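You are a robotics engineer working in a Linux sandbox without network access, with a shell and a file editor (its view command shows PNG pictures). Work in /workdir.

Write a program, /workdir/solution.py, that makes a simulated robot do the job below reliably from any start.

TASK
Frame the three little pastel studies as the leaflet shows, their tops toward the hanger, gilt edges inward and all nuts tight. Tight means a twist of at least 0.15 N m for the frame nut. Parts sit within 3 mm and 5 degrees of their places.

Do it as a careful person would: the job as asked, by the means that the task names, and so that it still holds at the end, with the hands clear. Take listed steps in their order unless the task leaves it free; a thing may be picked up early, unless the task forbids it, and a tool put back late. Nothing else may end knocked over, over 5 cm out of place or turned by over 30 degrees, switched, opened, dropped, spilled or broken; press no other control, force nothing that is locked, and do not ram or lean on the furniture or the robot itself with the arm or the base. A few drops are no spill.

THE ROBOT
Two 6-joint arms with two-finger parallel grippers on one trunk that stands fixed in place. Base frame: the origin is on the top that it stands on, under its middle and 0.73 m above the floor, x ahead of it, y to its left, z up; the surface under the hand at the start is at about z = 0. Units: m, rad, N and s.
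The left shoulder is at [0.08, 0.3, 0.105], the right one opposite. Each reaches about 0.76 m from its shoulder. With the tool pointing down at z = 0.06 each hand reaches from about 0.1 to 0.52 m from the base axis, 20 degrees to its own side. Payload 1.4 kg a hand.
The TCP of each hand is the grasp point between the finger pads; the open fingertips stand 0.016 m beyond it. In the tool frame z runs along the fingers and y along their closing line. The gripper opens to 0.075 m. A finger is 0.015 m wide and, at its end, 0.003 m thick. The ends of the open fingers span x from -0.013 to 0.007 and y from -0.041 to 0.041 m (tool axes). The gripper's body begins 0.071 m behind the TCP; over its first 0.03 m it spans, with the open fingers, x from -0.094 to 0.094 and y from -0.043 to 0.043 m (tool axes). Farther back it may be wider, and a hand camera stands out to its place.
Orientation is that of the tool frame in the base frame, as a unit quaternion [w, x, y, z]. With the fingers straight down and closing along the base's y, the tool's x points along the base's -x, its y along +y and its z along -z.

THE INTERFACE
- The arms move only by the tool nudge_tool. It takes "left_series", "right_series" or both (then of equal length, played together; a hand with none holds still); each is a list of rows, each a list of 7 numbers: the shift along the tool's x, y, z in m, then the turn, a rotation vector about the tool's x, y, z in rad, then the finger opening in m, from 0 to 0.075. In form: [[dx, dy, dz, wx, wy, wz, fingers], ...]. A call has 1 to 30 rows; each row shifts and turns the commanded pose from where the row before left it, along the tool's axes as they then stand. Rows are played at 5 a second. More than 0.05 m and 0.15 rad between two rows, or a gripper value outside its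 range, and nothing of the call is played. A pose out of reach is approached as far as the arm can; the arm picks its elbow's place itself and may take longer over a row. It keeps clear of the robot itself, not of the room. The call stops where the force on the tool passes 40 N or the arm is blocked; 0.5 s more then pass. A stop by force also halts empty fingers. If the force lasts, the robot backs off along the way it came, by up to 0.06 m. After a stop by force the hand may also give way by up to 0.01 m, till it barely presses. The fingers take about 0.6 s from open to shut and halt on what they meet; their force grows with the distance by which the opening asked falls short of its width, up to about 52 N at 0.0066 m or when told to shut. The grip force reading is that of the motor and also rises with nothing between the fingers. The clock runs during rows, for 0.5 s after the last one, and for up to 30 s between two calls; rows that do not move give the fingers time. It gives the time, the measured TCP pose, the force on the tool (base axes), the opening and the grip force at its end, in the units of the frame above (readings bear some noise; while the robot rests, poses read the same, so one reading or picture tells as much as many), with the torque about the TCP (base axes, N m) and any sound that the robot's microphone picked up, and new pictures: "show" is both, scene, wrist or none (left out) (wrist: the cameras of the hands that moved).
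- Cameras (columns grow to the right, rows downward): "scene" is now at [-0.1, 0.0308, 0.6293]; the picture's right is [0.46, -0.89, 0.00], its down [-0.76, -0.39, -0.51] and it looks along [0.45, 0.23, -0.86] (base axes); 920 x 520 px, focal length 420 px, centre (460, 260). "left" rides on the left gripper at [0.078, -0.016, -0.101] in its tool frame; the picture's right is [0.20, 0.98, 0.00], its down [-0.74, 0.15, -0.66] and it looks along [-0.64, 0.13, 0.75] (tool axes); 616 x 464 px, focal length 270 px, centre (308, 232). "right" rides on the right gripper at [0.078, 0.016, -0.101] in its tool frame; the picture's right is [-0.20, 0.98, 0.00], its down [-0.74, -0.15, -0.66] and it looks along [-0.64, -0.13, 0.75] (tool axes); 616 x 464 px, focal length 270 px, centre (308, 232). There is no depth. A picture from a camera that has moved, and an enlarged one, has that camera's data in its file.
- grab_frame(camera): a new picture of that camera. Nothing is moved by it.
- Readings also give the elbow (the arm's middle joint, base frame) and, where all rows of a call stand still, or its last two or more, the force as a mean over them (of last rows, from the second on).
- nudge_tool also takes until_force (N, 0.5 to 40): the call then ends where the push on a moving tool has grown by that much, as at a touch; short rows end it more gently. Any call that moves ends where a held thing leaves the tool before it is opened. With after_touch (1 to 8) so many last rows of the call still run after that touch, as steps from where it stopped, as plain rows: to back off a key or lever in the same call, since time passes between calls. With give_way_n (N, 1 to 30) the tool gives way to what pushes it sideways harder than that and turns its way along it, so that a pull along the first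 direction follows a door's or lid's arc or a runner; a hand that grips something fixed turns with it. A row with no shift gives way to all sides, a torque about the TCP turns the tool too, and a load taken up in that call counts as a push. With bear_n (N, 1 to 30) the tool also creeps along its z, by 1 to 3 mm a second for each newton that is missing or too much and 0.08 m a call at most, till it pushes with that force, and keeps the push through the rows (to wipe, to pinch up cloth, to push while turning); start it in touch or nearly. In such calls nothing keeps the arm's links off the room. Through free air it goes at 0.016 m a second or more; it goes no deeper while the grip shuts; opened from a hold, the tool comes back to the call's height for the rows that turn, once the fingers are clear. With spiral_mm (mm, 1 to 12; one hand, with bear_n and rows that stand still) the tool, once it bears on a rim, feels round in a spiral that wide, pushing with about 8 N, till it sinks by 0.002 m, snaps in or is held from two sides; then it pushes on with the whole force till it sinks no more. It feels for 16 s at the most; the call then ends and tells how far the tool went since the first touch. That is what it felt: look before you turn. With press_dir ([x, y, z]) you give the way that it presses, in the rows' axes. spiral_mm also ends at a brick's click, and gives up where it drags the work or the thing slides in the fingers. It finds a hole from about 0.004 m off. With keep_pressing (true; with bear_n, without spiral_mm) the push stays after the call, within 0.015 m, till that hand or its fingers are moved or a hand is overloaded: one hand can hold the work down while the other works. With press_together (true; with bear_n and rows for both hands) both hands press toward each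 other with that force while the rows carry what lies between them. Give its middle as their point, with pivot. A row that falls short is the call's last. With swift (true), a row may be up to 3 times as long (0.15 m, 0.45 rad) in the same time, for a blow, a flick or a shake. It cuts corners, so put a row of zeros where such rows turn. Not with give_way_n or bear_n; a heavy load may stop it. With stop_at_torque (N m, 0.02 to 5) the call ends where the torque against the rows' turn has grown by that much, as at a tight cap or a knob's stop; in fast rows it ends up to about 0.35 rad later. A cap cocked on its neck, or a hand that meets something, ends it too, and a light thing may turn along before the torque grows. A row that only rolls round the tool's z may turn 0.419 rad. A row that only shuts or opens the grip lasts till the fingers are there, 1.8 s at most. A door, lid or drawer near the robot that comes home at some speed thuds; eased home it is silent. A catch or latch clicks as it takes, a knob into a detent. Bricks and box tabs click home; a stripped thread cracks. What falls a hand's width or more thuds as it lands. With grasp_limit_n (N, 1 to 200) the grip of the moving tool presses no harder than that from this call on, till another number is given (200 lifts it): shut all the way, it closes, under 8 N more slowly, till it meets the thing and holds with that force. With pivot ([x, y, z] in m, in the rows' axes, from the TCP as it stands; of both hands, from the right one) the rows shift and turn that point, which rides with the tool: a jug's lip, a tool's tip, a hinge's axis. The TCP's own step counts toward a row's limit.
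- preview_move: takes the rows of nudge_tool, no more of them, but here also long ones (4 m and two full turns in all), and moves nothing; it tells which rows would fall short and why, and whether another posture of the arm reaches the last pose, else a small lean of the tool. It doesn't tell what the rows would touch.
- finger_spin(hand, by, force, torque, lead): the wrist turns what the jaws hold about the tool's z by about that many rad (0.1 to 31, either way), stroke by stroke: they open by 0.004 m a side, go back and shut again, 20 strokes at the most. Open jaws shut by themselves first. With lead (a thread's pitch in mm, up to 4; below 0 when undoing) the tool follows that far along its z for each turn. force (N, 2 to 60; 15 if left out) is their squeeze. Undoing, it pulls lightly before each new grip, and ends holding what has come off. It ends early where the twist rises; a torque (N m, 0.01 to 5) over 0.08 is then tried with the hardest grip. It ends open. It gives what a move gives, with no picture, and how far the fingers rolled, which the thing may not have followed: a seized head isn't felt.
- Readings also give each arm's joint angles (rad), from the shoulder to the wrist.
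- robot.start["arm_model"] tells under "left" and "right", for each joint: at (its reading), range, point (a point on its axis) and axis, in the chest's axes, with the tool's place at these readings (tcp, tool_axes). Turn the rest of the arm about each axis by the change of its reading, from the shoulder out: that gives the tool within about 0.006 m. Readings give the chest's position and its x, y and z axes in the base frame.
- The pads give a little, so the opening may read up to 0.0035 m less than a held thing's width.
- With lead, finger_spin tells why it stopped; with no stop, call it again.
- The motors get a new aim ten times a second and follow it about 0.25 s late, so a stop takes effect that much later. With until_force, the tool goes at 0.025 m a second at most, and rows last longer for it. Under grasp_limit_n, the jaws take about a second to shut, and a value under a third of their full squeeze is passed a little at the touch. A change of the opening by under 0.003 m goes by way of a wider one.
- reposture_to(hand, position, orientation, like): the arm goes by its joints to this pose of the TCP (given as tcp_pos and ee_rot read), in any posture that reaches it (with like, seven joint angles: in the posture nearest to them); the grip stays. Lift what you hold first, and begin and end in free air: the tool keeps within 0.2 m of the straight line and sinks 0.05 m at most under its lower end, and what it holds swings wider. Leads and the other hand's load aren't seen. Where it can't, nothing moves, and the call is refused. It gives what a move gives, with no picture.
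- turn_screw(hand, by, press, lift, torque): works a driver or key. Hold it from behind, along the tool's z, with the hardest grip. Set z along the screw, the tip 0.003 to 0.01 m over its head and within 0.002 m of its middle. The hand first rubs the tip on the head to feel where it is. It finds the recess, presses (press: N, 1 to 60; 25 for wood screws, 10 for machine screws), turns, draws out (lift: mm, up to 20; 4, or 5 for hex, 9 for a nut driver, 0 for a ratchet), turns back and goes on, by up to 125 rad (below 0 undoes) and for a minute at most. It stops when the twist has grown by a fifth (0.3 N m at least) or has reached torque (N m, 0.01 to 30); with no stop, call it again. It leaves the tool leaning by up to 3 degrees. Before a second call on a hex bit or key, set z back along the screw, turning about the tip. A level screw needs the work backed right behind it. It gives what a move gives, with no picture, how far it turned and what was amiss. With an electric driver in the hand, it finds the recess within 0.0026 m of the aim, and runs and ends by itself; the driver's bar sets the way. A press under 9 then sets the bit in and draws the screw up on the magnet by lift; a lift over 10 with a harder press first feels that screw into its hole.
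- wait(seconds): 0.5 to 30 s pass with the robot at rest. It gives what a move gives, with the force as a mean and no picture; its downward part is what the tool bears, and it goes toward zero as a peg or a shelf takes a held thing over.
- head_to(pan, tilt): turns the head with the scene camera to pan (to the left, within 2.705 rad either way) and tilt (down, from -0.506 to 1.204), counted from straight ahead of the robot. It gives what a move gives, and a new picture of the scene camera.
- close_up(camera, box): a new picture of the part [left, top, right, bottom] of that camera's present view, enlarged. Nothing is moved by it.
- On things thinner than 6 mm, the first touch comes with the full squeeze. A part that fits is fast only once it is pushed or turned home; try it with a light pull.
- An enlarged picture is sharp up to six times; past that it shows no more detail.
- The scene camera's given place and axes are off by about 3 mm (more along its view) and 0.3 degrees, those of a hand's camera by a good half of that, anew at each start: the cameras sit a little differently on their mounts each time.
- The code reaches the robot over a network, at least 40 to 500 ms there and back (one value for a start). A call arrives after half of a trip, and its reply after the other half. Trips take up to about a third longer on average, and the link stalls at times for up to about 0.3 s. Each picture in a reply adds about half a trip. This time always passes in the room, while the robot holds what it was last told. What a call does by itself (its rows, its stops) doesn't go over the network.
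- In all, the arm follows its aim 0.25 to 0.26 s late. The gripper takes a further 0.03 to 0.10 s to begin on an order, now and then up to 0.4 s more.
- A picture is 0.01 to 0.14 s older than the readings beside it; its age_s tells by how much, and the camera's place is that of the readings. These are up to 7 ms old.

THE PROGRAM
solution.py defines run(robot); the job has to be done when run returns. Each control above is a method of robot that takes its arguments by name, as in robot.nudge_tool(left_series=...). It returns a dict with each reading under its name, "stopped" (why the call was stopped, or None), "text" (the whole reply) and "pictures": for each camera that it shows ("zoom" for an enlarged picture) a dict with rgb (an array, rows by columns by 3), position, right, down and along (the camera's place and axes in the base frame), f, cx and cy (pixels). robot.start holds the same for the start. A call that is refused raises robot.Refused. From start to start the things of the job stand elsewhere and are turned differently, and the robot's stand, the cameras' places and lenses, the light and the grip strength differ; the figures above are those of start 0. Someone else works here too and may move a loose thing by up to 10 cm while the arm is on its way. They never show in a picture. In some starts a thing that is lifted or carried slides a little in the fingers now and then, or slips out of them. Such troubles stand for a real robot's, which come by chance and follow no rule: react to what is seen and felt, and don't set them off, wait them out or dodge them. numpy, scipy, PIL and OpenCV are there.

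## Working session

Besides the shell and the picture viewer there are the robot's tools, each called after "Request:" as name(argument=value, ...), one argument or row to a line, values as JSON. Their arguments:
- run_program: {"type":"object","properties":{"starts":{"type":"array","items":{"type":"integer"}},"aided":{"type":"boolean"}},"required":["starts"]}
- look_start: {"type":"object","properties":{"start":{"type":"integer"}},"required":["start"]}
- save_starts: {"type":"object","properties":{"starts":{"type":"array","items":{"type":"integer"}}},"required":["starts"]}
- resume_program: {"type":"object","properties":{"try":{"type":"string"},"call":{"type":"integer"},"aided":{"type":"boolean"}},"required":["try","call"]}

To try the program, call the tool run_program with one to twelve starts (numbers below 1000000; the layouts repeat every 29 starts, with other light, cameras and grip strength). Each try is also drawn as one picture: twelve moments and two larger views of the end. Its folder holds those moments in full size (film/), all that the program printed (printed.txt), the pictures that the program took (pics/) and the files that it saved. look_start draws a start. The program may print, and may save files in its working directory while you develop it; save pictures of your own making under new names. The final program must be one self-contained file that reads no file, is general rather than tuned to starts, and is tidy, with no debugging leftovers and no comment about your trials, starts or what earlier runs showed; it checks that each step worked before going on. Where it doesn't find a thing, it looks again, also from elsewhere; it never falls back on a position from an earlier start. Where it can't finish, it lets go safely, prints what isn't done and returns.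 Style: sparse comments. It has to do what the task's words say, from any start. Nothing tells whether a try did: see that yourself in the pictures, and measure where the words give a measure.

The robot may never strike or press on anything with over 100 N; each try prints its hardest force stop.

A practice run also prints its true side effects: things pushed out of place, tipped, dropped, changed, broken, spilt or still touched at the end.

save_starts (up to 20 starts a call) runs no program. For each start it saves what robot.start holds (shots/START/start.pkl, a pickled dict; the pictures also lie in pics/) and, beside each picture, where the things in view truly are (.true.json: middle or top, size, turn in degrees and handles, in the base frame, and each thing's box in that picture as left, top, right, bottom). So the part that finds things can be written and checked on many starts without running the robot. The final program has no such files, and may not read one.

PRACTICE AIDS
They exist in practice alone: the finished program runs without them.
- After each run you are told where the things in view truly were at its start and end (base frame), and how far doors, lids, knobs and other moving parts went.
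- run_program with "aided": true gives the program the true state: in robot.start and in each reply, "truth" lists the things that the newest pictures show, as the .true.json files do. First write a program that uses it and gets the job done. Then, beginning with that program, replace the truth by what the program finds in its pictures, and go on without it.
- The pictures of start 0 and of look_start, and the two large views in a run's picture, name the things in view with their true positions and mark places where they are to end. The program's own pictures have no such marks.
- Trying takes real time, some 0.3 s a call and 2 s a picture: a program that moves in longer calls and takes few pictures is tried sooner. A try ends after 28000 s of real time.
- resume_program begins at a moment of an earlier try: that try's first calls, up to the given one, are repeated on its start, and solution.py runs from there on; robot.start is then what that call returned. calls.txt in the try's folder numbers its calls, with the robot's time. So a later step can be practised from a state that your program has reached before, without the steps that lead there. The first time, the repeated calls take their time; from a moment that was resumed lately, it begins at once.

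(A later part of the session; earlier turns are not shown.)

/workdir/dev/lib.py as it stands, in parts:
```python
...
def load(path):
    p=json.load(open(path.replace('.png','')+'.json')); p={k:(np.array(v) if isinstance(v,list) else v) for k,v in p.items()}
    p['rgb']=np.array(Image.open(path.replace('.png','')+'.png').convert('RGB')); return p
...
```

```bash
cd /workdir; cat src/c_fit.py; cat dev/lib.py dev/kin.py dev/mv.py dev/mont.py; cat solution.py
```

```text
# ---------------------------------------------------------------- fitting shapes to pictures

class Body:
    def __init__(self, shape, pose, name=''):
        self.shape, self.pose, self.name = shape, pose, name
        self.support, self.seen = 0.0, 0.0


class View:
    """A picture whose camera rides on the body mount, at offset."""

    def __init__(self, picture, mount, offset=np.eye(4), blockers=()):
        self.rgb = picture['rgb']
        self.soft = cv2.GaussianBlur(self.rgb.astype(np.float32), (0, 0), 0.9)
        self.f, self.centre = picture['f'], np.array([picture['cx'], picture['cy']]) - 0.5
        self.mount, self.offset, self.blockers = mount, offset, list(blockers)

    @property
    def pose(self):
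        return self.mount.pose @ self.offset

    def project(self, X):
        d = carry(inv(self.pose), X)
        return self.centre + self.f * d[..., :2] / np.maximum(d[..., 2:], 1e-3)

    def inside(self, X, border=2):
        uv = self.project(X)
        return ((uv > border) & (uv < np.array(self.rgb.shape[1::-1]) - 1 - border)).all(-1)

    def colours(self, uv):
        uv = np.asarray(uv, np.float32)
        grid = uv.reshape(uv.shape[0], -1, 2)
        return cv2.remap(self.soft, grid[..., 0], grid[..., 1], cv2.INTER_LINEAR,
                         borderMode=cv2.BORDER_REPLICATE).reshape(uv.shape[:-1] + (3,))

    def clear(self, X, bodies):
        """Which of the points X are in the picture and hidden by nothing."""
        free, eye = self.inside(X), self.pose[:3, 3]
        lumps = [(b.pose, b.shape.solids, -0.3 * MM) for b in bodies if b.shape is not GLAZING]
        lumps += [(carrier.pose, solids, slack) for carrier, solids, slack in self.blockers]
        for pose, solids, slack in lumps:
            back = inv(pose)
            local, origin = carry(back, X), carry(back, eye)
            for solid in solids:
                if free.any():
                    free[free] = ~solid.hides(origin, local[free], slack)
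        return free


def camera_pose(picture):
    return frame(square(np.c_[picture['right'], picture['down'], picture['along']]), picture['position'])


def edge_evidence(view, body, bodies, reach):
    """For each visible edge sample, the strongest image edges across it within reach (m)."""
    s, R, C = body.shape, body.pose[:3, :3], view.pose
    X = carry(body.pose, s.p)
    sight = unit(C[:3, 3] - X) @ R
    a, b = (s.n1 * sight).sum(1), (s.n2 * sight).sum(1)
    keep = np.flatnonzero((a * b < 0) | ~s.n1.any(1))
    keep = keep[view.clear(X[keep], bodies)] if len(keep) else keep
    if len(keep) < 3:
        return None
    X = X[keep]
    uv = view.project(X)
    step = view.project(X + s.along[keep] @ R.T * 0.1 * MM) - uv
    along = unit(step)
    across = np.c_[-along[:, 1], along[:, 0]]
    d = carry(inv(C), X)
    scale = view.f / d[:, 2]
    slope = (np.c_[across, -(across * d[:, :2]).sum(1) / d[:, 2]] * scale[:, None]) @ C[:3, :3].T
    sense = np.sign((slope * (s.inward[keep] @ R.T)).sum(1))
    length = norm(step) / (0.1 * MM) * s.span[keep]
    half = int(np.clip(reach * np.percentile(scale, 70), 4, 70))
    sideways = np.linspace(-0.4, 0.4, 5)[None, :] * np.clip(length, 1, 10)[:, None]
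    grid = (uv[:, None, None] + np.arange(-half - 2, half + 3)[None, :, None, None] * across[:, None, None]
            + sideways[:, None, :, None] * along[:, None, None])
    profile = view.colours(grid).mean(2)
    change = (profile[:, 2:] - profile[:, :-2]) / 2
    colour = s.colour[keep]
    signed = (change * colour[:, None]).sum(2) * sense[:, None]
    g = np.where(colour.any(1)[:, None], signed, norm(change) / np.sqrt(3))
    left, mid, right = g[:, :-2], g[:, 1:-1], g[:, 2:]
    peak = np.where((mid > left) & (mid >= right) & (mid > 0.8), mid, 0)
    best = np.argsort(-peak, axis=1)[:, :6]
    pick = lambda v: np.take_along_axis(v, best, 1)
    fine = 0.5 * pick(left - right) / np.minimum(pick(left - 2 * mid + right), -1e-6)
    height = pick(peak)
    strength = height / (height + 3.0) * np.sqrt(height / np.maximum(height[:, :1], 1e-6)).clip(0.45, 1)
    return dict(view=view, body=body, X=X, slope=slope, scale=scale, index=keep,
                at=best - half + np.clip(fine, -0.5, 0.5), strength=strength,
                weight=s.weight[keep] * np.minimum(1, length / 6))


class Problem:
    """Edge evidence, linear in the motions of the free bodies."""

    def __init__(self, views, fitted, bodies, free, reach):
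        self.found = [e for v in views for b in fitted if b in free or v.mount in free
                      for e in [edge_evidence(v, b, bodies, reach)] if e]
        rows = []
        for e in self.found:
            J = np.zeros((len(e['X']), 6 * len(free)))
            for k, b in enumerate(free):
                sign = (b is e['body']) - (b is e['view'].mount)
                if sign:
                    J[:, 6 * k:6 * k + 6] = sign * np.c_[e['slope'], np.cross(e['X'] - b.pose[:3, 3], e['slope'])]
            rows.append(J)
        if rows:
            self.J = np.vstack(rows)
            for key in ('at', 'strength', 'weight', 'scale'):
                setattr(self, key, np.concatenate([e[key] for e in self.found]))
            self.noise = np.hypot(0.5, 0.15 * MM * self.scale)

    def match(self, d, blur):
        """Per sample: how well an image edge agrees after the motion d, and where that edge is."""
        width = np.hypot(2 * self.noise, blur * self.scale)
        fit = self.strength * np.exp(-0.5 * ((self.at - (self.J @ d)[:, None]) / width[:, None]) ** 2)
        k = fit.argmax(1)
        rows = np.arange(len(k))
        return fit[rows, k], self.at[rows, k], width

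    def settle(self, d, mean, stiffness, blurs):
        for blur in blurs:
            fit, at, width = self.match(d, blur)
            w = fit * self.weight / width ** 2
            information = (self.J * w[:, None]).T @ self.J
            d = np.linalg.solve(information + stiffness, self.J.T @ (w * at) + stiffness @ mean)
        score = self.match(d, blurs[-1])[0] @ self.weight - 0.5 * (d - mean) @ stiffness @ (d - mean)
        return score, d, information

    def candidates(self, mean, spread, blur, tries, rng):
        """The best of many motions drawn from the prior."""
        some = rng.permutation(len(self.J))[:500]
        offsets = np.arange(-90, 91)
        width = np.hypot(2 * self.noise, blur * self.scale)[some, None, None]
        table = (self.strength[some, :, None] * np.exp(-0.5 * ((self.at[some, :, None] - offsets) / width) ** 2)).max(1)
        table *= self.weight[some, None]
        draws = mean + (rng.standard_normal((tries, len(mean))) * rng.uniform(0.3, 1.3, (tries, 1))) @ spread.T
        for shrink in (0.3, 0.12, 0):
            shift = np.clip(np.rint(draws @ self.J[some].T).astype(int) + 90, 0, 180)
            best = draws[np.argsort(-table[np.arange(len(some)), shift].sum(1))[:24]]
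            noise = rng.standard_normal((24 * 40, len(mean))) @ spread.T * shrink
            draws = np.vstack([best, np.repeat(best, 40, 0) + noise])
        return list(best[::2])


def fit(views, fitted, bodies, priors, reach, tries=0):
    """Moves the bodies in priors {body: (pose, sigmas or covariance root)} till the fitted ones match the views.

    Sets each fitted body's support (share of its visible edges found) and seen (their amount),
    and returns the covariance of the poses."""
    free = list(priors)
    spread = np.zeros((6 * len(free),) * 2)
    for k, b in enumerate(free):
        root = np.array(priors[b][1], float)
        spread[6 * k:6 * k + 6, 6 * k:6 * k + 6] = root if root.ndim == 2 else np.diag(root)
    stiffness = np.linalg.inv(spread @ spread.T)
    rng, information = np.random.default_rng(0), 0 * stiffness
    for b in fitted:
        b.support = b.seen = 0.0
    stages = [(reach, tries), (max(reach / 3, 2.5 * MM), 0), (2 * MM, 0)]
    for span, count in stages[0 if tries or reach > 3 * MM else 1:]:
        problem = Problem(views, fitted, bodies, free, span)
        if not problem.found:
            return spread @ spread.T
        mean = np.concatenate([gap(b.pose, priors[b][0]) for b in free])
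        blur = min(span / 5, 2.5 * MM)
        starts = [0 * mean] + (problem.candidates(mean, spread, blur, count, rng) if count else [])
        blurs = np.r_[blur, blur, blur, blur / 2, blur / 2, blur / 4, blur / 4, 0, 0] if span > 2 * MM else np.zeros(5)
        _, d, information = max((problem.settle(d, mean, stiffness, blurs) for d in starts), key=lambda r: r[0])
        for k, b in enumerate(free):
            b.pose = moved(b.pose, d[6 * k:6 * k + 6])
    agree = np.minimum(problem.match(d, 0.2 * MM)[0] / 0.45, 1)
    for e, a in zip(problem.found, np.split(agree, np.cumsum([len(e['X']) for e in problem.found]))):
        e['body'].support += a @ e['weight']
        e['body'].seen += e['weight'].sum()
    for b in fitted:
        b.support /= max(b.seen, 1e-6)
    return np.linalg.inv(information + stiffness)


def lying(shift, yaw, lift=0.01 * MM, lean=0.005 * DEG):
    return [shift, shift, lift, lean, lean, yaw]


def loose(shift, angle):
    return [shift] * 3 + [angle] * 3
import glob, json, pickle, time
for _f in sorted(glob.glob('/workdir/src/[a-z]_*.py')):
    exec(compile(open(_f).read(),_f,'exec'))
from PIL import Image
np.set_printoptions(precision=4,suppress=True,linewidth=200)
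def save(a,n='/tmp/m.png'): Image.fromarray(np.clip(a,0,255).astype(np.uint8)).save(n)
def load(path):
    p=json.load(open(path.replace('.png','')+'.json')); p={k:(np.array(v) if isinstance(v,list) else v) for k,v in p.items()}
    p['rgb']=np.array(Image.open(path.replace('.png','')+'.png').convert('RGB')); return p
def draw(view,fitted,bodies,k=1,gamma=0.8):
    im=cv2.resize((255*(view.rgb/255.)**gamma).astype(np.uint8),None,fx=k,fy=k,interpolation=cv2.INTER_CUBIC)
    for b in fitted:
        e=edge_evidence(view,b,bodies,2*MM)
        if not e: continue
        uv=view.project(e['X']); ok=((e['strength']*np.exp(-0.5*(e['at']/1.3)**2)).max(1))>0.2
        for (u,v),o in zip(uv,ok): cv2.circle(im,(int(((u+.5)*k-.5)*16),int(((v+.5)*k-.5)*16)),14,(0,255,0) if o else (255,0,0),-1,cv2.LINE_AA,4)
    return im
SH={'frame back':BACK,'long spacer':LONG_SPACER,'short spacer':SHORT_SPACER,'long moulding':LONG_MOULDING,'short moulding':SHORT_MOULDING,'glazing sheet':GLAZING,'frame nut':NUT}
def truth_bodies(things):
    out=[]
    for t in things:
        s=SH.get(t['name'],STUDY if 'study' in t['name'] else None)
        if s is None: continue
        yaw=t['yaw']*DEG+(np.pi if s in (BACK,STUDY) else 0)
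        M=flat(t['centre'][0],t['centre'][1],t['foot_top_z'][0],yaw)
        if s is BACK: M=M@frame(None,[0,0.0115,0])
        out.append(Body(s,M,t['name']))
    return out
def qpose(r,h='left'):
    q=r[h+'_ee_rot']; return frame(Rotation.from_quat([q[1],q[2],q[3],q[0]]).as_matrix(),r[h+'_tcp_pos'])
def fmt(M): return '[%.1f %.1f %.1f | yaw %.2f lean %.2f]'%(*(M[:3,3]*1000),yaw_of(M)/DEG,lean_of(M)/DEG)
def fd(d): return '[%s | %s]'%(' '.join('%.1f'%(x*1000) for x in d[:3]),' '.join('%.2f'%(x/DEG) for x in d[3:]))
import numpy as np
from scipy.spatial.transform import Rotation as Rot
def rv(v): return Rot.from_rotvec(np.asarray(v,float)).as_matrix()
def logr(R): return Rot.from_matrix(R).as_rotvec()
def qmat(q): return Rot.from_quat([q[1],q[2],q[3],q[0]]).as_matrix()
def matq(R):
    q=Rot.from_matrix(R).as_quat(); return [float(q[3]),float(q[0]),float(q[1]),float(q[2])]
def T(R=None,p=None):
    M=np.eye(4)
    if R is not None: M[:3,:3]=R
    if p is not None: M[:3,3]=p
    return M
def inv(M): return T(M[:3,:3].T,-M[:3,:3].T@M[:3,3])
def Rz(a): return rv([0,0,a])
def Ry(a): return rv([0,a,0])
def Rx(a): return rv([a,0,0])
DOWN=np.diag([-1.,1,-1])
IDX=[0,1,3,4,5,6]
class Arm:
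    def __init__(s,start,hand='left'):
        m=start['arm_model'][hand]
        s.at=np.array(m['at'])[IDX]; s.rng=np.array(m['range'])[IDX]
        s.pt=np.array(m['point'])[IDX]+np.array(start['chest position']); ax=np.array(m['axis'])[IDX]
        s.ax=ax/np.linalg.norm(ax,axis=1)[:,None]
        U,_,V=np.linalg.svd(np.array(m['tool_axes']).T)
        s.T0=T(U@V,np.array(m['tcp'])+np.array(start['chest position']))
    def fk(s,q,jac=False):
        M=np.eye(4); P=[];A=[]
        for i in range(6):
            P.append(M[:3,:3]@s.pt[i]+M[:3,3]); A.append(M[:3,:3]@s.ax[i])
            R=rv(s.ax[i]*(q[i]-s.at[i])); M=M@T(R,s.pt[i]-R@s.pt[i])
        M=M@s.T0
        if not jac: return M
        P=np.array(P);A=np.array(A)
        return M,np.vstack([np.cross(A,M[:3,3]-P).T,A.T]),P
    def ik(s,G,q0=None,it=60):
        q=np.array(s.at if q0 is None else q0,float)
        for _ in range(it):
            M,J,_p=s.fk(q,True)
            e=np.r_[G[:3,3]-M[:3,3],0.2*logr(G[:3,:3]@M[:3,:3].T)]
            if np.linalg.norm(e)<1e-5: break
            J[3:]*=0.2
            d=np.linalg.solve(J.T@J+1e-5*np.eye(6),J.T@e)
            d*=min(1,0.3/np.abs(d).max())
            q=np.clip(q+d,s.rng[:,0],s.rng[:,1])
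        return q,np.linalg.norm(e)
from kin import *
np.set_printoptions(precision=4,suppress=True,linewidth=200)
def pose(r,h='left'): return T(qmat(r[h+'_ee_rot']),r[h+'_tcp_pos'])
def ori(yaw=0,pitch=0,roll=0):
    return Rz(np.radians(yaw))@Ry(-np.radians(pitch))@Rx(np.radians(roll))@DOWN
class Mv:
    def __init__(s,robot,h='left'):
        s.robot=robot; s.h=h; s.arm=Arm(robot.start,h) if 'arm_model' in robot.start else None
        s.r=robot.start; s.C=pose(s.r,h); s.w=s.r[h+'_grip_width']; s.w=min(s.w,0.075)
    def rep(s,tag):
        r=s.r; M=pose(r,s.h)
        extra=[l for l in r['text'].split('\n') if not l.startswith(('left_','right_','clock','chest','head','left joints','right joints'))]
        print(tag,'t',r['clock'],'p',M[:3,3],'err',((M[:3,3]-s.C[:3,3])*1000).round(1),np.degrees(logr(M[:3,:3]@s.C[:3,:3].T)).round(1),'F',r[s.h+'_force'],'w',r[s.h+'_grip_width'],r[s.h+'_grip_force'],'q',np.array(r[s.h+'_joint angles'])[IDX],r['stopped'],extra)
    def go(s,G,w=None,step=0.03,tag='go',still=0,**kw):
        if w is not None: s.w=w
        C=s.C
        d=G[:3,3]-C[:3,3]; a=logr(C[:3,:3].T@G[:3,:3])
        n=int(max(np.linalg.norm(d)/step,np.linalg.norm(a)/0.12))+1
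        rows=[]
        for i in range(n):
            R=C[:3,:3]@rv(a*i/n)
            rows.append([float(x) for x in [*(R.T@d/n),*(a/n),s.w]])
        rows+=[[0,0,0,0,0,0,s.w]]*still
        s.r=s.robot.nudge_tool(**{s.h+'_series':rows},**kw)
        s.C=G.copy(); s.rep(tag)
        if s.r['stopped'] or 'out of reach' in s.r['text']: s.C=pose(s.r,s.h)
        return s.r
    def by(s,d,**kw):
        G=s.C.copy(); G[:3,3]+=d; return s.go(G,**kw)
import sys,glob
from PIL import Image, ImageDraw
def mont(files,out,cols=2,w=616):
    ims=[Image.open(f).convert('RGB') for f in files]
    ims=[i.resize((w,int(i.height*w/i.width)),Image.LANCZOS) if i.width!=w else i for i in ims]
    h=max(i.height for i in ims); rows=(len(ims)+cols-1)//cols
    M=Image.new('RGB',(w*cols,h*rows))
    for k,(i,f) in enumerate(zip(ims,files)):
        ImageDraw.Draw(i).text((3,3),f.split('/')[-1],fill=(255,0,255)); M.paste(i,(k%cols*w,k//cols*h))
    M.save(out)
if __name__=='__main__':
    run=glob.glob('/workdir/runs/%s_*'%sys.argv[1])[0] if '_' not in sys.argv[1] else '/workdir/runs/'+sys.argv[1]
    cols=int(sys.argv[2]); w=int(sys.argv[3])
    fs=[]
    for n in sys.argv[4:]:
        fs+=sorted(glob.glob(run+'/pics/%s*.png'%n)) or sorted(glob.glob(run+'/%s*'%n))
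    mont(fs,'/tmp/m.png',cols,w)
import sys; sys.path.insert(0,'/workdir/dev')
from mv import *
from vis import proj
import pickle, time
def run(robot):
    m=Mv(robot); log=[]
    t0=time.time()
    def zoom(p,cam,X,w):
        c=proj(p,X); H,W=p['rgb'].shape[:2]; h=w*H/W
        c=np.clip(c,[w,h],[W-w,H-h])
        return robot.close_up(camera=cam,box=[int(c[0]-w),int(c[1]-h),int(c[0]+w),int(c[1]+h)])
    m.go(T(ori(0),[0.37,0.297,0.14]))
    m.go(T(ori(30),[0.25,0.5,0.12]))
    r=robot.head_to(pan=0.25,tilt=0.85); p=r['pictures']['scene']; log.append(r)
    k=p['f']/420
    for X,w in [([0.49,0.19,0.03],110),([0.73,0.15,0.02],110),([0.25,0.17,0.02],170)]:
        log.append(zoom(p,'scene',X,w*k))
    m.go(T(ori(0),[0.37,0.297,0.13]))
    for (yaw,pitch,roll),X in [((0,0,0),[0.40,0.25,0.10]),((0,0,0),[0.46,0.16,0.095]),((0,0,0),[0.40,0.16,0.06]),((0,0,0),[0.40,0.16,0.10]),((0,20,0),[0.55,0.16,0.10]),((0,28,0),[0.61,0.29,0.08]),
            ((0,0,0),[0.42,0.25,0.11]),((60,0,0),[0.42,0.25,0.10]),((90,0,0),[0.45,0.29,0.07]),((90,0,12),[0.55,0.25,0.10]),((90,0,0),[0.32,0.2,0.10]),((90,0,0),[0.22,0.24,0.07]),((0,0,0),[0.28,0.2,0.10]),
            ((-90,0,0),[0.21,0.10,0.07]),((-90,0,0),[0.32,0.15,0.07]),((-90,0,0),[0.32,0.15,0.10]),((-90,0,0),[0.45,0.15,0.10]),((-90,0,0),[0.45,0.28,0.10]),((-45,0,0),[0.42,0.25,0.10]),((0,0,0),[0.40,0.25,0.10])]:
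        R=Ry(-np.radians(roll))@ori(yaw,pitch)
        q,e=m.arm.ik(T(R,X))
        if e>1e-3: print('unreach',yaw,X); continue
        log.append(m.go(T(R,X),show='wrist',still=1))
    m.go(T(ori(0),[0.37,0.297,0.13]))
    m.go(T(ori(30),[0.25,0.5,0.12]))
    for w in [0.075,0.052,0.02,0.0]:
        r=m.by([0,0,0],w=w,still=4,show='both'); log.append(r)
    log.append(zoom(r['pictures']['scene'],'scene',[0.25,0.5,0.17],90))
    pickle.dump((robot.start,log),open('log.pkl','wb'))
    print('real',time.time()-t0)
```

View /workdir/start0/pics/000_scene.png

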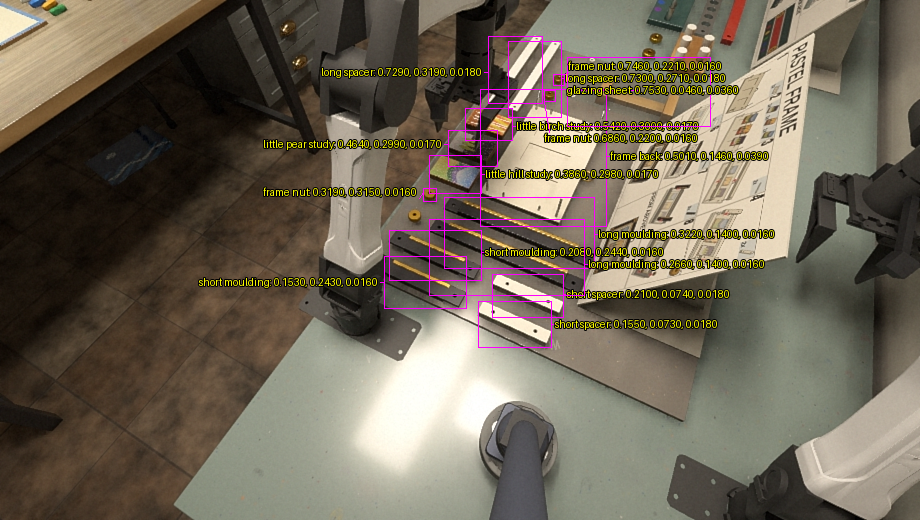

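```bash
cd /workdir; ls runs/007_start7 runs/007_start7/pics | head -100; cat shots/0/pics/*scene.true.json | head -c 5000; cat dev/t_d.py dev/t_e.py
```

```text
runs/007_start7:
calls.txt
film
film.png
log.pkl
pics
printed.txt
solution.py

runs/007_start7/pics:
000_left.json
000_left.png
000_right.json
000_right.png
000_scene.json
000_scene.png
003_scene.json
003_scene.png
004_zoom.json
004_zoom.png
005_zoom.json
005_zoom.png
006_zoom.json
006_zoom.png
008_left.json
008_left.png
009_left.json
009_left.png
011_left.json
011_left.png
012_left.json
012_left.png
013_left.json
013_left.png
015_left.json
015_left.png
016_left.json
016_left.png
018_left.json
018_left.png
019_left.json
019_left.png
020_left.json
020_left.png
022_left.json
022_left.png
023_left.json
023_left.png
025_left.json
025_left.png
026_left.json
026_left.png
028_left.json
028_left.png
029_left.json
029_left.png
030_left.json
030_left.png
032_left.json
032_left.png
033_left.json
033_left.png
037_left.json
037_left.png
037_scene.json
037_scene.png
038_left.json
038_left.png
038_scene.json
038_scene.png
039_left.json
039_left.png
039_scene.json
039_scene.png
040_left.json
040_left.png
040_scene.json
040_scene.png
041_zoom.json
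041_zoom.png
{"time_s": 0.0, "things": [{"name": "frame back", "centre": [0.501, 0.146, 0.039], "size": [0.27, 0.179, 0.06], "yaw": -179.0, "tilt": 0, "foot_top_z": [0.009, 0.069], "box": [480, 89, 606, 226]}, {"name": "little hill study", "centre": [0.386, 0.298, 0.017], "size": [0.052, 0.085, 0.015], "yaw": -179.0, "tilt": 0, "foot_top_z": [0.009, 0.024], "box": [429, 155, 481, 193]}, {"name": "little birch study", "centre": [0.542, 0.3, 0.017], "size": [0.052, 0.085, 0.015], "yaw": -179.0, "tilt": 0, "foot_top_z": [0.009, 0.024], "box": [465, 108, 512, 140]}, {"name": "little pear study", "centre": [0.464, 0.299, 0.017], "size": [0.052, 0.085, 0.015], "yaw": -179.0, "tilt": 0, "foot_top_z": [0.009, 0.024], "box": [448, 130, 497, 166]}, {"name": "long spacer", "centre": [0.729, 0.319, 0.018], "size": [0.27, 0.02, 0.018], "yaw": -179.0, "tilt": 0, "foot_top_z": [0.009, 0.027], "box": [488, 36, 542, 103]}, {"name": "short spacer", "centre": [0.21, 0.074, 0.018], "size": [0.114, 0.02, 0.018], "yaw": -89.0, "tilt": 0, "foot_top_z": [0.009, 0.027], "box": [492, 274, 563, 317]}, {"name": "long moulding", "centre": [0.322, 0.14, 0.016], "size": [0.278, 0.028, 0.014], "yaw": -89.0, "tilt": 0, "foot_top_z": [0.009, 0.023], "box": [444, 197, 594, 268]}, {"name": "short moulding", "centre": [0.208, 0.244, 0.016], "size": [0.164, 0.028, 0.014], "yaw": -89.0, "tilt": 0, "foot_top_z": [0.009, 0.023], "box": [389, 230, 481, 280]}, {"name": "long spacer", "centre": [0.73, 0.271, 0.018], "size": [0.27, 0.02, 0.018], "yaw": -179.0, "tilt": 0, "foot_top_z": [0.009, 0.027], "box": [508, 41, 561, 117]}, {"name": "short spacer", "centre": [0.155, 0.073, 0.018], "size": [0.114, 0.02, 0.018], "yaw": -89.0, "tilt": 0, "foot_top_z": [0.009, 0.027], "box": [478, 301, 551, 347]}, {"name": "long moulding",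 "centre": [0.266, 0.14, 0.016], "size": [0.278, 0.028, 0.014], "yaw": -89.0, "tilt": 0, "foot_top_z": [0.009, 0.023], "box": [429, 219, 584, 295]}, {"name": "short moulding", "centre": [0.153, 0.243, 0.016], "size": [0.164, 0.028, 0.014], "yaw": -89.0, "tilt": 0, "foot_top_z": [0.009, 0.023], "box": [384, 256, 466, 308]}, {"name": "glazing sheet", "centre": [0.753, 0.046, 0.036], "size": [0.27, 0.156, 0.003], "yaw": -89.0, "tilt": 0, "foot_top_z": [0.035, 0.038], "box": [567, 57, 710, 126]}, {"name": "frame nut", "centre": [0.746, 0.221, 0.016], "size": [0.024, 0.024, 0.014], "yaw": -179.0, "tilt": 0, "foot_top_z": [0.009, 0.023], "box": [553, 74, 564, 85]}, {"name": "frame nut", "centre": [0.686, 0.22, 0.016], "size": [0.024, 0.024, 0.014], "yaw": -179.0, "tilt": 0, "foot_top_z": [0.009, 0.023], "box": [544, 90, 555, 101]}, {"name": "frame nut", "centre": [0.319, 0.315, 0.016], "size": [0.024, 0.024, 0.014], "yaw": -179.0, "tilt": 0, "foot_top_z": [0.009, 0.023], "box": [423, 188, 436, 201]}]}from lib import *
import kin
from scipy.optimize import least_squares
D=pickle.load(open('/tmp/rec.pkl','rb'))
for s,(am,ch,rec) in D.items():
    arm=kin.Arm({'arm_model':am,'chest position':ch})
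    rec=[r for r in rec if r[3]>0.5]
    def lever(q):
        M,J,P=arm.fk(q,True)
        pts=[(P[1]+P[2])/2,(P[2]+P[3])/2,P[4],(P[5]+M[:3,3])/2]; ms=[1.2,1.0,0.6,0.8]; first=[1,2,3,5]
        tau=np.zeros(6)
        for p,m,f in zip(pts,ms,first):
            for j in range(f+1): tau[j]+=np.cross(p-P[j],[0,0,-9.8*m])@J[3:,j]
        return tau
    tau=[lever(r[0]) for r in rec]
    def pred(x,i,var):
        q,R0=rec[i][:2]
        dq=x[:6].copy()
        if 'sag' in var: dq+=x[18:24]*tau[i]
        if 'gain' in var: dq+=x[24:30]*(q-arm.at)
        M=arm.fk(q+dq)@inv(arm.fk(q))@R0
        if 'shift' in var: M=moved(M,x[6:9])
        if 'base' in var: M=frame(turn(x[9:12]))@M
        return M@frame(turn(x[15:18]),x[12:15])
    sg=np.r_[[4*DEG]*6,[30*MM]*3,[1*DEG]*3,[1.5*MM]*3,[0.2*DEG]*3,[0.005]*6,[0.02]*6]
    for var in [[],['shift'],['shift','base'],['shift','sag'],['shift','gain'],['shift','sag','gain']]:
        f=lambda x:np.r_[np.concatenate([gap(pred(x,i,var),rec[i][2])/np.r_[[0.5*MM]*3,[0.15*DEG]*3] for i in range(len(rec))]),x/sg]
        x=least_squares(f,np.zeros(30),x_scale=sg,loss='soft_l1').x
        E=np.array([gap(pred(x,i,var),rec[i][2]) for i in range(len(rec))])
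        print(s,var,'rms',fd(np.sqrt((E**2).mean(0))),'dq',(x[:6]/DEG).round(1),(x[6:9]/MM).round(1),(x[12:15]/MM).round(1),(x[18:24]/DEG).round(2) if 'sag' in var else '',x[24:].round(3) if 'gain' in var else '')
    for e in E[::2]: print('   ',fd(e))
from lib import *
E=[]
for s in range(29):
    st=pickle.load(open(f'../shots/{s}/start.pkl','rb'))
    t=json.load(open(f'../shots/{s}/pics/000_scene.true.json'))['things']
    sp=sorted([x['centre'] for x in t if x['name']=='long spacer'],key=lambda c:c[1]); ss=sorted([x['centre'] for x in t if x['name']=='short spacer'])
    v=np.array(sp[0])-np.array(ss[0]); yaw=np.arctan2(v[1],v[0])-np.arctan2(0.271-0.073,0.73-0.155)+0.95*DEG
    for x in t: x['yaw']=round(x['yaw']/90)*90+yaw/DEG
    B=truth_bodies(t)
    off=inv(qpose(st))@camera_pose(st['pictures']['left'])
    p=st['pictures']['left']; R0=qpose(st); tool=Body(None,R0.copy())
    v=View(p,tool,off,[(tool,fingers(0.075)+[PALM],1.5*MM)])
    fit([v],B,B,{tool:(R0,loose(4*MM,4*DEG))},35*MM,6000)
    sup=sum(b.support*b.seen for b in B)/sum(b.seen for b in B)
    d=gap(R0,tool.pose); E.append(d)
    print(s,fd(d),'%.2f'%sup,'readz %.0f'%(R0[2,3]*1000))
print(fd(np.mean(E,0)),fd(np.std(E,0)))
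```

View /workdir/runs/007_start7/pics/003_scene.png

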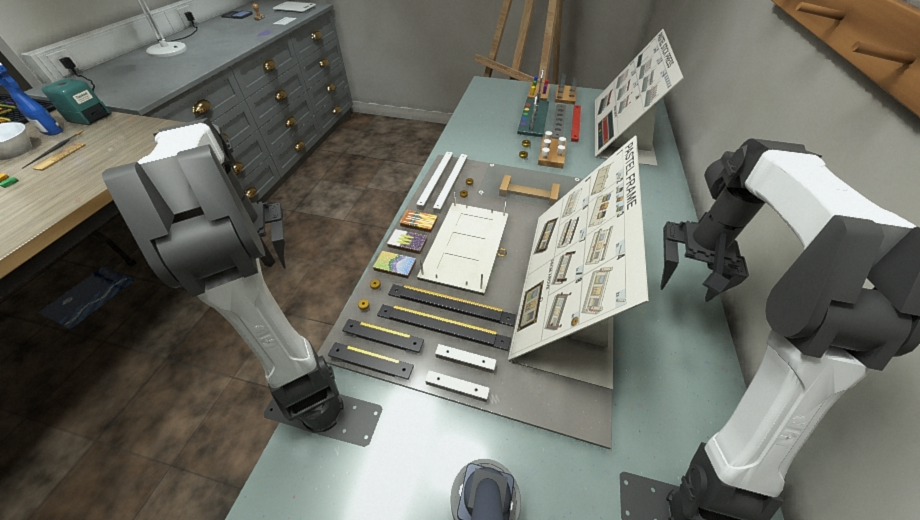

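```bash
cd /workdir; python3 dev/mont.py 007_start7 2 800 004 005 006 041
```

```text
(no output)
```

View /tmp/m.png

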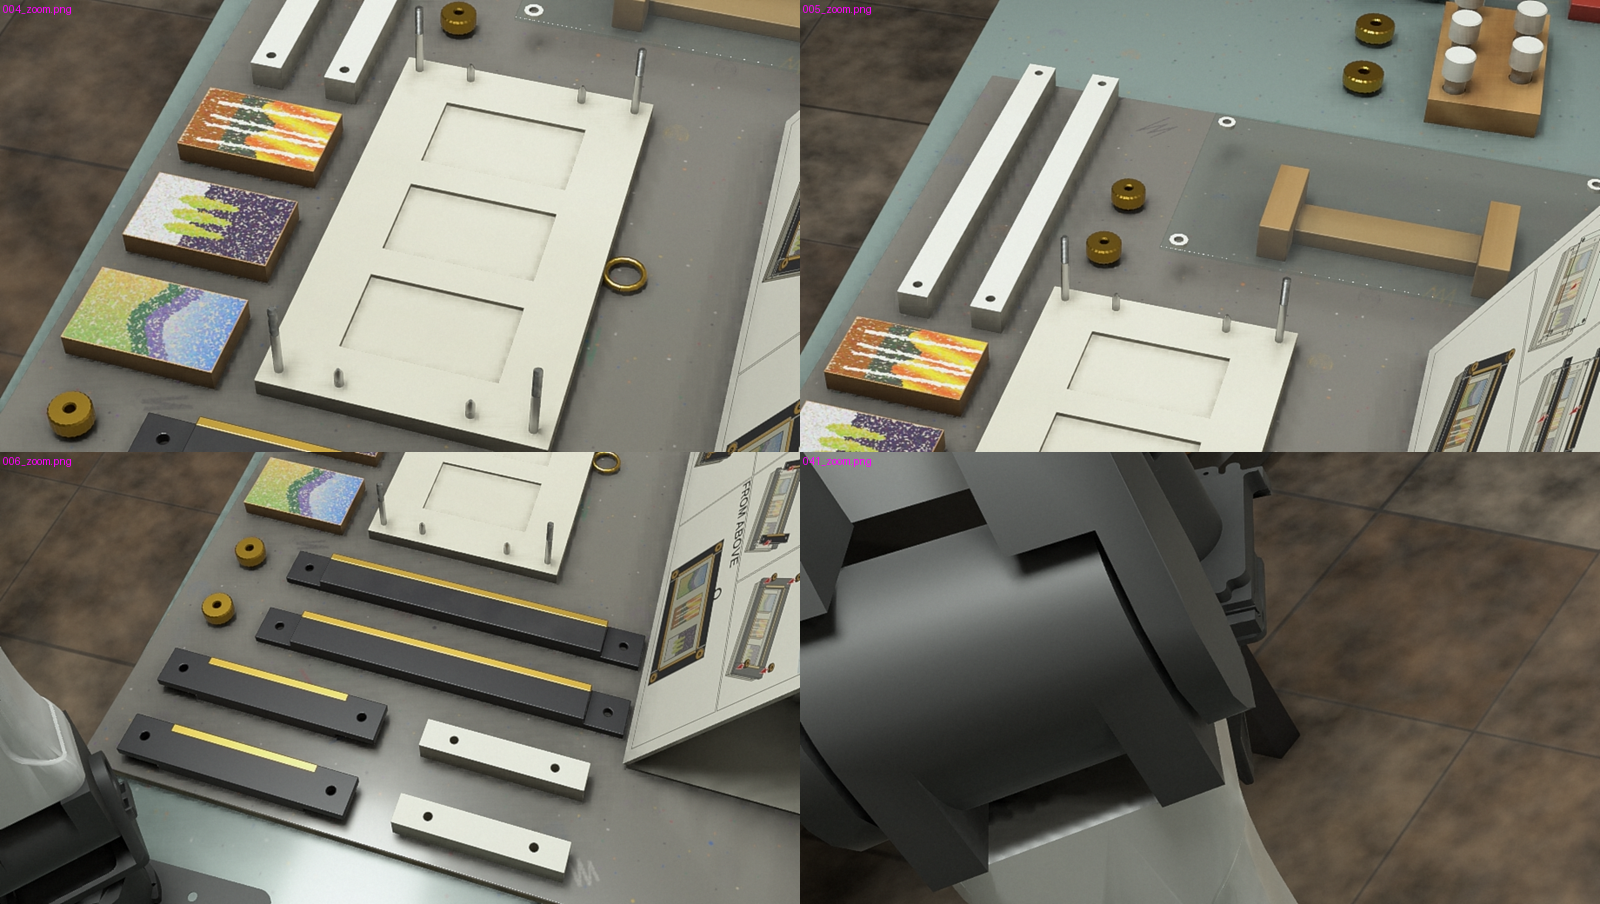

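```bash
cd /workdir/dev; cat > /tmp/a.py <<'E'
import sys; sys.path.insert(0,'/workdir/dev')
from lib import *
st=pickle.load(open('/workdir/shots/0/start.pkl','rb'))
m=st['arm_model']['left']
for k,v in m.items(): print(k,v)
print([k for k in st]); print(st['text'][:1500])
for s in range(29):
    st=pickle.load(open(f'/workdir/shots/{s}/start.pkl','rb'))
    t=json.load(open(f'/workdir/shots/{s}/pics/000_scene.true.json'))['things']
    b=[x for x in t if x['name']=='frame back'][0]
    print(s,st['chest position'],st['arm_model']['left']['point'][0],b['centre'],b['yaw'],b['foot_top_z'],st['left_tcp_pos'], st['pictures']['scene']['f'],st['pictures']['left']['f'])
E
python3 /tmp/a.py; ls /workdir/runs/006_start0/film /workdir/runs/005_start0/pics | head -80
```

```text
at [0.00593, 0.44715, 0.0, 1.32977, 1.3823, 1.56591, 0.00838]
range [[-2.58309, 3.01942], [-1.53589, 2.05949], [0.0, 0.0], [0.03491, 3.05433], [-1.53589, 1.53589], [0.03491, 3.10669], [-2.05949, 2.05949]]
point [[0.06, 0.3, -0.0409], [0.08, 0.2999, 0.0], [0.08, 0.2999, 0.0], [0.1942, 0.2992, 0.2381], [0.4463, 0.2977, 0.2466], [0.4844, 0.2975, 0.172], [0.4443, 0.2976, 0.1374]]
axis [[0.0, 0.0, -1.0], [0.0059, 1.0, 0.0], [0.0, 0.0, 0.0], [0.0059, 1.0, 0.0], [0.0059, 1.0, 0.0], [0.9998, -0.0059, -0.0176], [0.0176, 0.0049, 0.9998]]
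slides [False, False, False, False, False, False, False]
tcp [0.398, 0.2968, 0.0072]
tool_axes [[-0.9998, -0.0024, 0.0177], [-0.0025, 1.0, -0.0048], [-0.0176, -0.0049, -0.9998]]
['stopped', 'text', 'clock', 'left_tcp_pos', 'left_ee_rot', 'left_force', 'left_ft_torque', 'left_grip_width', 'left_grip_force', 'left_joint angles', 'left_elbow', 'right_tcp_pos', 'right_ee_rot', 'right_force', 'right_ft_torque', 'right_grip_width', 'right_grip_force', 'right_joint angles', 'right_elbow', 'chest position', 'chest axes', 'head pan, tilt', 'pictures', 'arm_model']
clock: 0.0
left_tcp_pos: [0.3978, 0.2967, 0.1123]
left_ee_rot: [-0.009, -0.001, 1.0, -0.003]
left_force: [-0.1, -0.6, 0.6]
left_ft_torque: [0.0, 0.0, -0.01]
left_grip_width: 0.075
left_grip_force: 0.0
left_joint angles: [0.005, 0.447, 0.0, 1.33, 1.382, 1.566, 0.009]
left_elbow: [0.1938, 0.2989, 0.3429]
right_tcp_pos: [0.3991, -0.2962, 0.1188]
right_ee_rot: [-0.014, 0.002, 1.0, 0.003]
right_force: [0.0, 0.3, -0.5]
right_ft_torque: [0.02, -0.01, -0.02]
right_grip_width: 0.075
right_grip_force: 0.0
right_joint angles: [0.007, 0.464, 0.0, 1.281, 1.424, 1.566, 0.01]
right_elbow: [0.198, -0.2992, 0.3409]
chest position: [0.0002, 0.0001, 0.1051]
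chest axes: [[1.0, 0.0, 0.0], [0.0, 1.0, 0.0], [0.0, 0.0, 1.0]]
head pan, tilt: [0.475, 1.035]
0 [0.0002, 0.0001, 0.1051] [0.06, 0.3, -0.0409] [0.501, 0.146, 0.039] -179.0 [0.009, 0.069] [0.3978, 0.2967, 0.1123] 419.5 269.7
1 [0.0001, -0.0, 0.1051] [0.06, 0.3, -0.0409] [0.503, 0.149, 0.039] -180.0 [0.009, 0.069] [0.3988, 0.2967, 0.1149] 344.9 269.7
2 [0.0, -0.0, 0.1049] [0.06, 0.3, -0.0409] [0.515, 0.138, 0.039] -177.0 [0.009, 0.069] [0.3987, 0.2962, 0.1122] 425.8 269.7
3 [-0.0001, -0.0, 0.1051] [0.06, 0.3, -0.0409] [0.51, 0.138, 0.039] -178.0 [0.009, 0.069] [0.3945, 0.2963, 0.1232] 362.2 269.7
4 [-0.0003, 0.0001, 0.105] [0.06, 0.3, -0.0409] [0.512, 0.147, 0.039] -179.0 [0.009, 0.069] [0.3982, 0.2962, 0.1041] 407.1 269.7
5 [-0.0002, -0.0001, 0.105] [0.06, 0.3, -0.0409] [0.503, 0.122, 0.039] 178.0 [0.009, 0.069] [0.3979, 0.2965, 0.112] 402.2 269.7
6 [-0.0, -0.0001, 0.1051] [0.06, 0.3, -0.0409] [0.519, 0.138, 0.039] 178.0 [0.009, 0.069] [0.3991, 0.2963, 0.103] 422.1 269.7
7 [-0.0001, -0.0001, 0.105] [0.06, 0.3, -0.0409] [0.504, 0.137, 0.039] 178.0 [0.009, 0.069] [0.3976, 0.296, 0.1123] 350.3 269.7
8 [0.0001, -0.0001, 0.1052] [0.06, 0.3, -0.0409] [0.517, 0.142, 0.039] -180.0 [0.009, 0.069] [0.3972, 0.2963, 0.1124] 398.3 269.7
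9 [-0.0001, -0.0001, 0.105] [0.06, 0.3, -0.0409] [0.508, 0.146, 0.039] 179.0 [0.009, 0.069] [0.3983, 0.2962, 0.1137] 333.2 269.7
10 [0.0001, -0.0002, 0.1051] [0.06, 0.3, -0.0409] [0.496, 0.139, 0.039] 179.0 [0.009, 0.069] [0.3975, 0.2967, 0.1122] 406.0 269.7
11 [0.0, -0.0001, 0.105] [0.06, 0.3, -0.0409] [0.521, 0.134, 0.039] -179.0 [0.009, 0.069] [0.3976, 0.2966, 0.1101] 323.4 269.7
12 [-0.0001, 0.0, 0.105] [0.06, 0.3, -0.0409] [0.504, 0.142, 0.039] 178.0 [0.009, 0.069] [0.3988, 0.2961, 0.0992] 366.8 269.7
13 [-0.0001, -0.0, 0.1049] [0.06, 0.3, -0.0409] [0.518, 0.146, 0.039] -179.0 [0.009, 0.069] [0.3976, 0.2965, 0.1123] 416.5 269.7
14 [-0.0002, 0.0001, 0.1051] [0.06, 0.3, -0.0409] [0.524, 0.135, 0.039] 179.0 [0.009, 0.069] [0.3988, 0.2966, 0.1123] 317.0 269.7
15 [-0.0, 0.0001, 0.105] [0.06, 0.3, -0.0409] [0.505, 0.135, 0.039] 178.0 [0.009, 0.069] [0.3985, 0.2959, 0.1122] 351.1 269.7
16 [-0.0001, -0.0, 0.105] [0.06, 0.3, -0.0409] [0.523, 0.14, 0.039] 180.0 [0.009, 0.069] [0.3991, 0.2962, 0.1116] 414.6 269.7
17 [0.0001, 0.0, 0.1048] [0.06, 0.3, -0.0409] [0.498, 0.145, 0.039] 180.0 [0.009, 0.069] [0.3952, 0.2961, 0.1112] 332.0 269.7
18 [0.0003, 0.0, 0.105] [0.06, 0.3, -0.0409] [0.499, 0.148, 0.039] -179.0 [0.009, 0.069] [0.3972, 0.2967, 0.1123] 348.9 269.7
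19 [0.0, 0.0, 0.105] [0.06, 0.3, -0.0409] [0.509, 0.13, 0.039] -179.0 [0.009, 0.069] [0.3978, 0.2967, 0.1104] 363.7 269.7
20 [0.0001, -0.0001, 0.1051] [0.06, 0.3, -0.0409] [0.513, 0.14, 0.039] -179.0 [0.009, 0.069] [0.3975, 0.2969, 0.1123] 319.1 269.7
21 [0.0, 0.0, 0.105] [0.06, 0.3, -0.0409] [0.498, 0.139, 0.039] 179.0 [0.009, 0.069] [0.3983, 0.2958, 0.1067] 416.4 269.7
22 [0.0002, -0.0001, 0.1052] [0.06, 0.3, -0.0409] [0.507, 0.128, 0.039] 180.0 [0.009, 0.069] [0.3987, 0.2963, 0.1098] 376.8 269.7
23 [0.0, 0.0002, 0.105] [0.06, 0.3, -0.0409] [0.51, 0.139, 0.039] -179.0 [0.009, 0.069] [0.3976, 0.2964, 0.1149] 406.5 269.7
24 [0.0, -0.0001, 0.1051] [0.06, 0.3, -0.0409] [0.524, 0.143, 0.039] -180.0 [0.009, 0.069] [0.3979, 0.296, 0.112] 324.3 269.7
25 [-0.0, 0.0001, 0.1051] [0.06, 0.3, -0.0409] [0.504, 0.128, 0.039] 180.0 [0.009, 0.069] [0.3992, 0.2962, 0.1119] 337.3 269.7
26 [0.0001, 0.0001, 0.1049] [0.06, 0.3, -0.0409] [0.505, 0.141, 0.039] -178.0 [0.009, 0.069] [0.3973, 0.2963, 0.1122] 399.7 269.7
27 [0.0001, 0.0001, 0.1049] [0.06, 0.3, -0.0409] [0.514, 0.134, 0.039] 179.0 [0.009, 0.069] [0.3987, 0.296, 0.1091] 428.1 269.7
28 [-0.0, -0.0001, 0.105] [0.06, 0.3, -0.0409] [0.504, 0.132, 0.039] 179.0 [0.009, 0.069] [0.3974, 0.2961, 0.12] 330.6 269.7
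/workdir/runs/005_start0/pics:
000_left.json
000_left.png
000_right.json
000_right.png
000_scene.json
000_scene.png
051_left.json
051_left.png
051_scene.json
051_scene.png
052_zoom.json
052_zoom.png
053_zoom.json
053_zoom.png
054_zoom.json
054_zoom.png
055_zoom.json
055_zoom.png
056_zoom.json
056_zoom.png
057_left.json
057_left.png
057_scene.json
057_scene.png
058_zoom.json
058_zoom.png

/workdir/runs/006_start0/film:
00_0s.png
01_5s.png
02_11s.png
03_17s.png
04_18s.png
05_23s.png
06_30s.png
07_35s.png
08_41s.png
09_48s.png
10_53s.png
11_55s.png
```

```bash
cd /workdir; python3 dev/mont.py 005_start0 3 600 052 053 054 055 056 058
```

```text
(no output)
```

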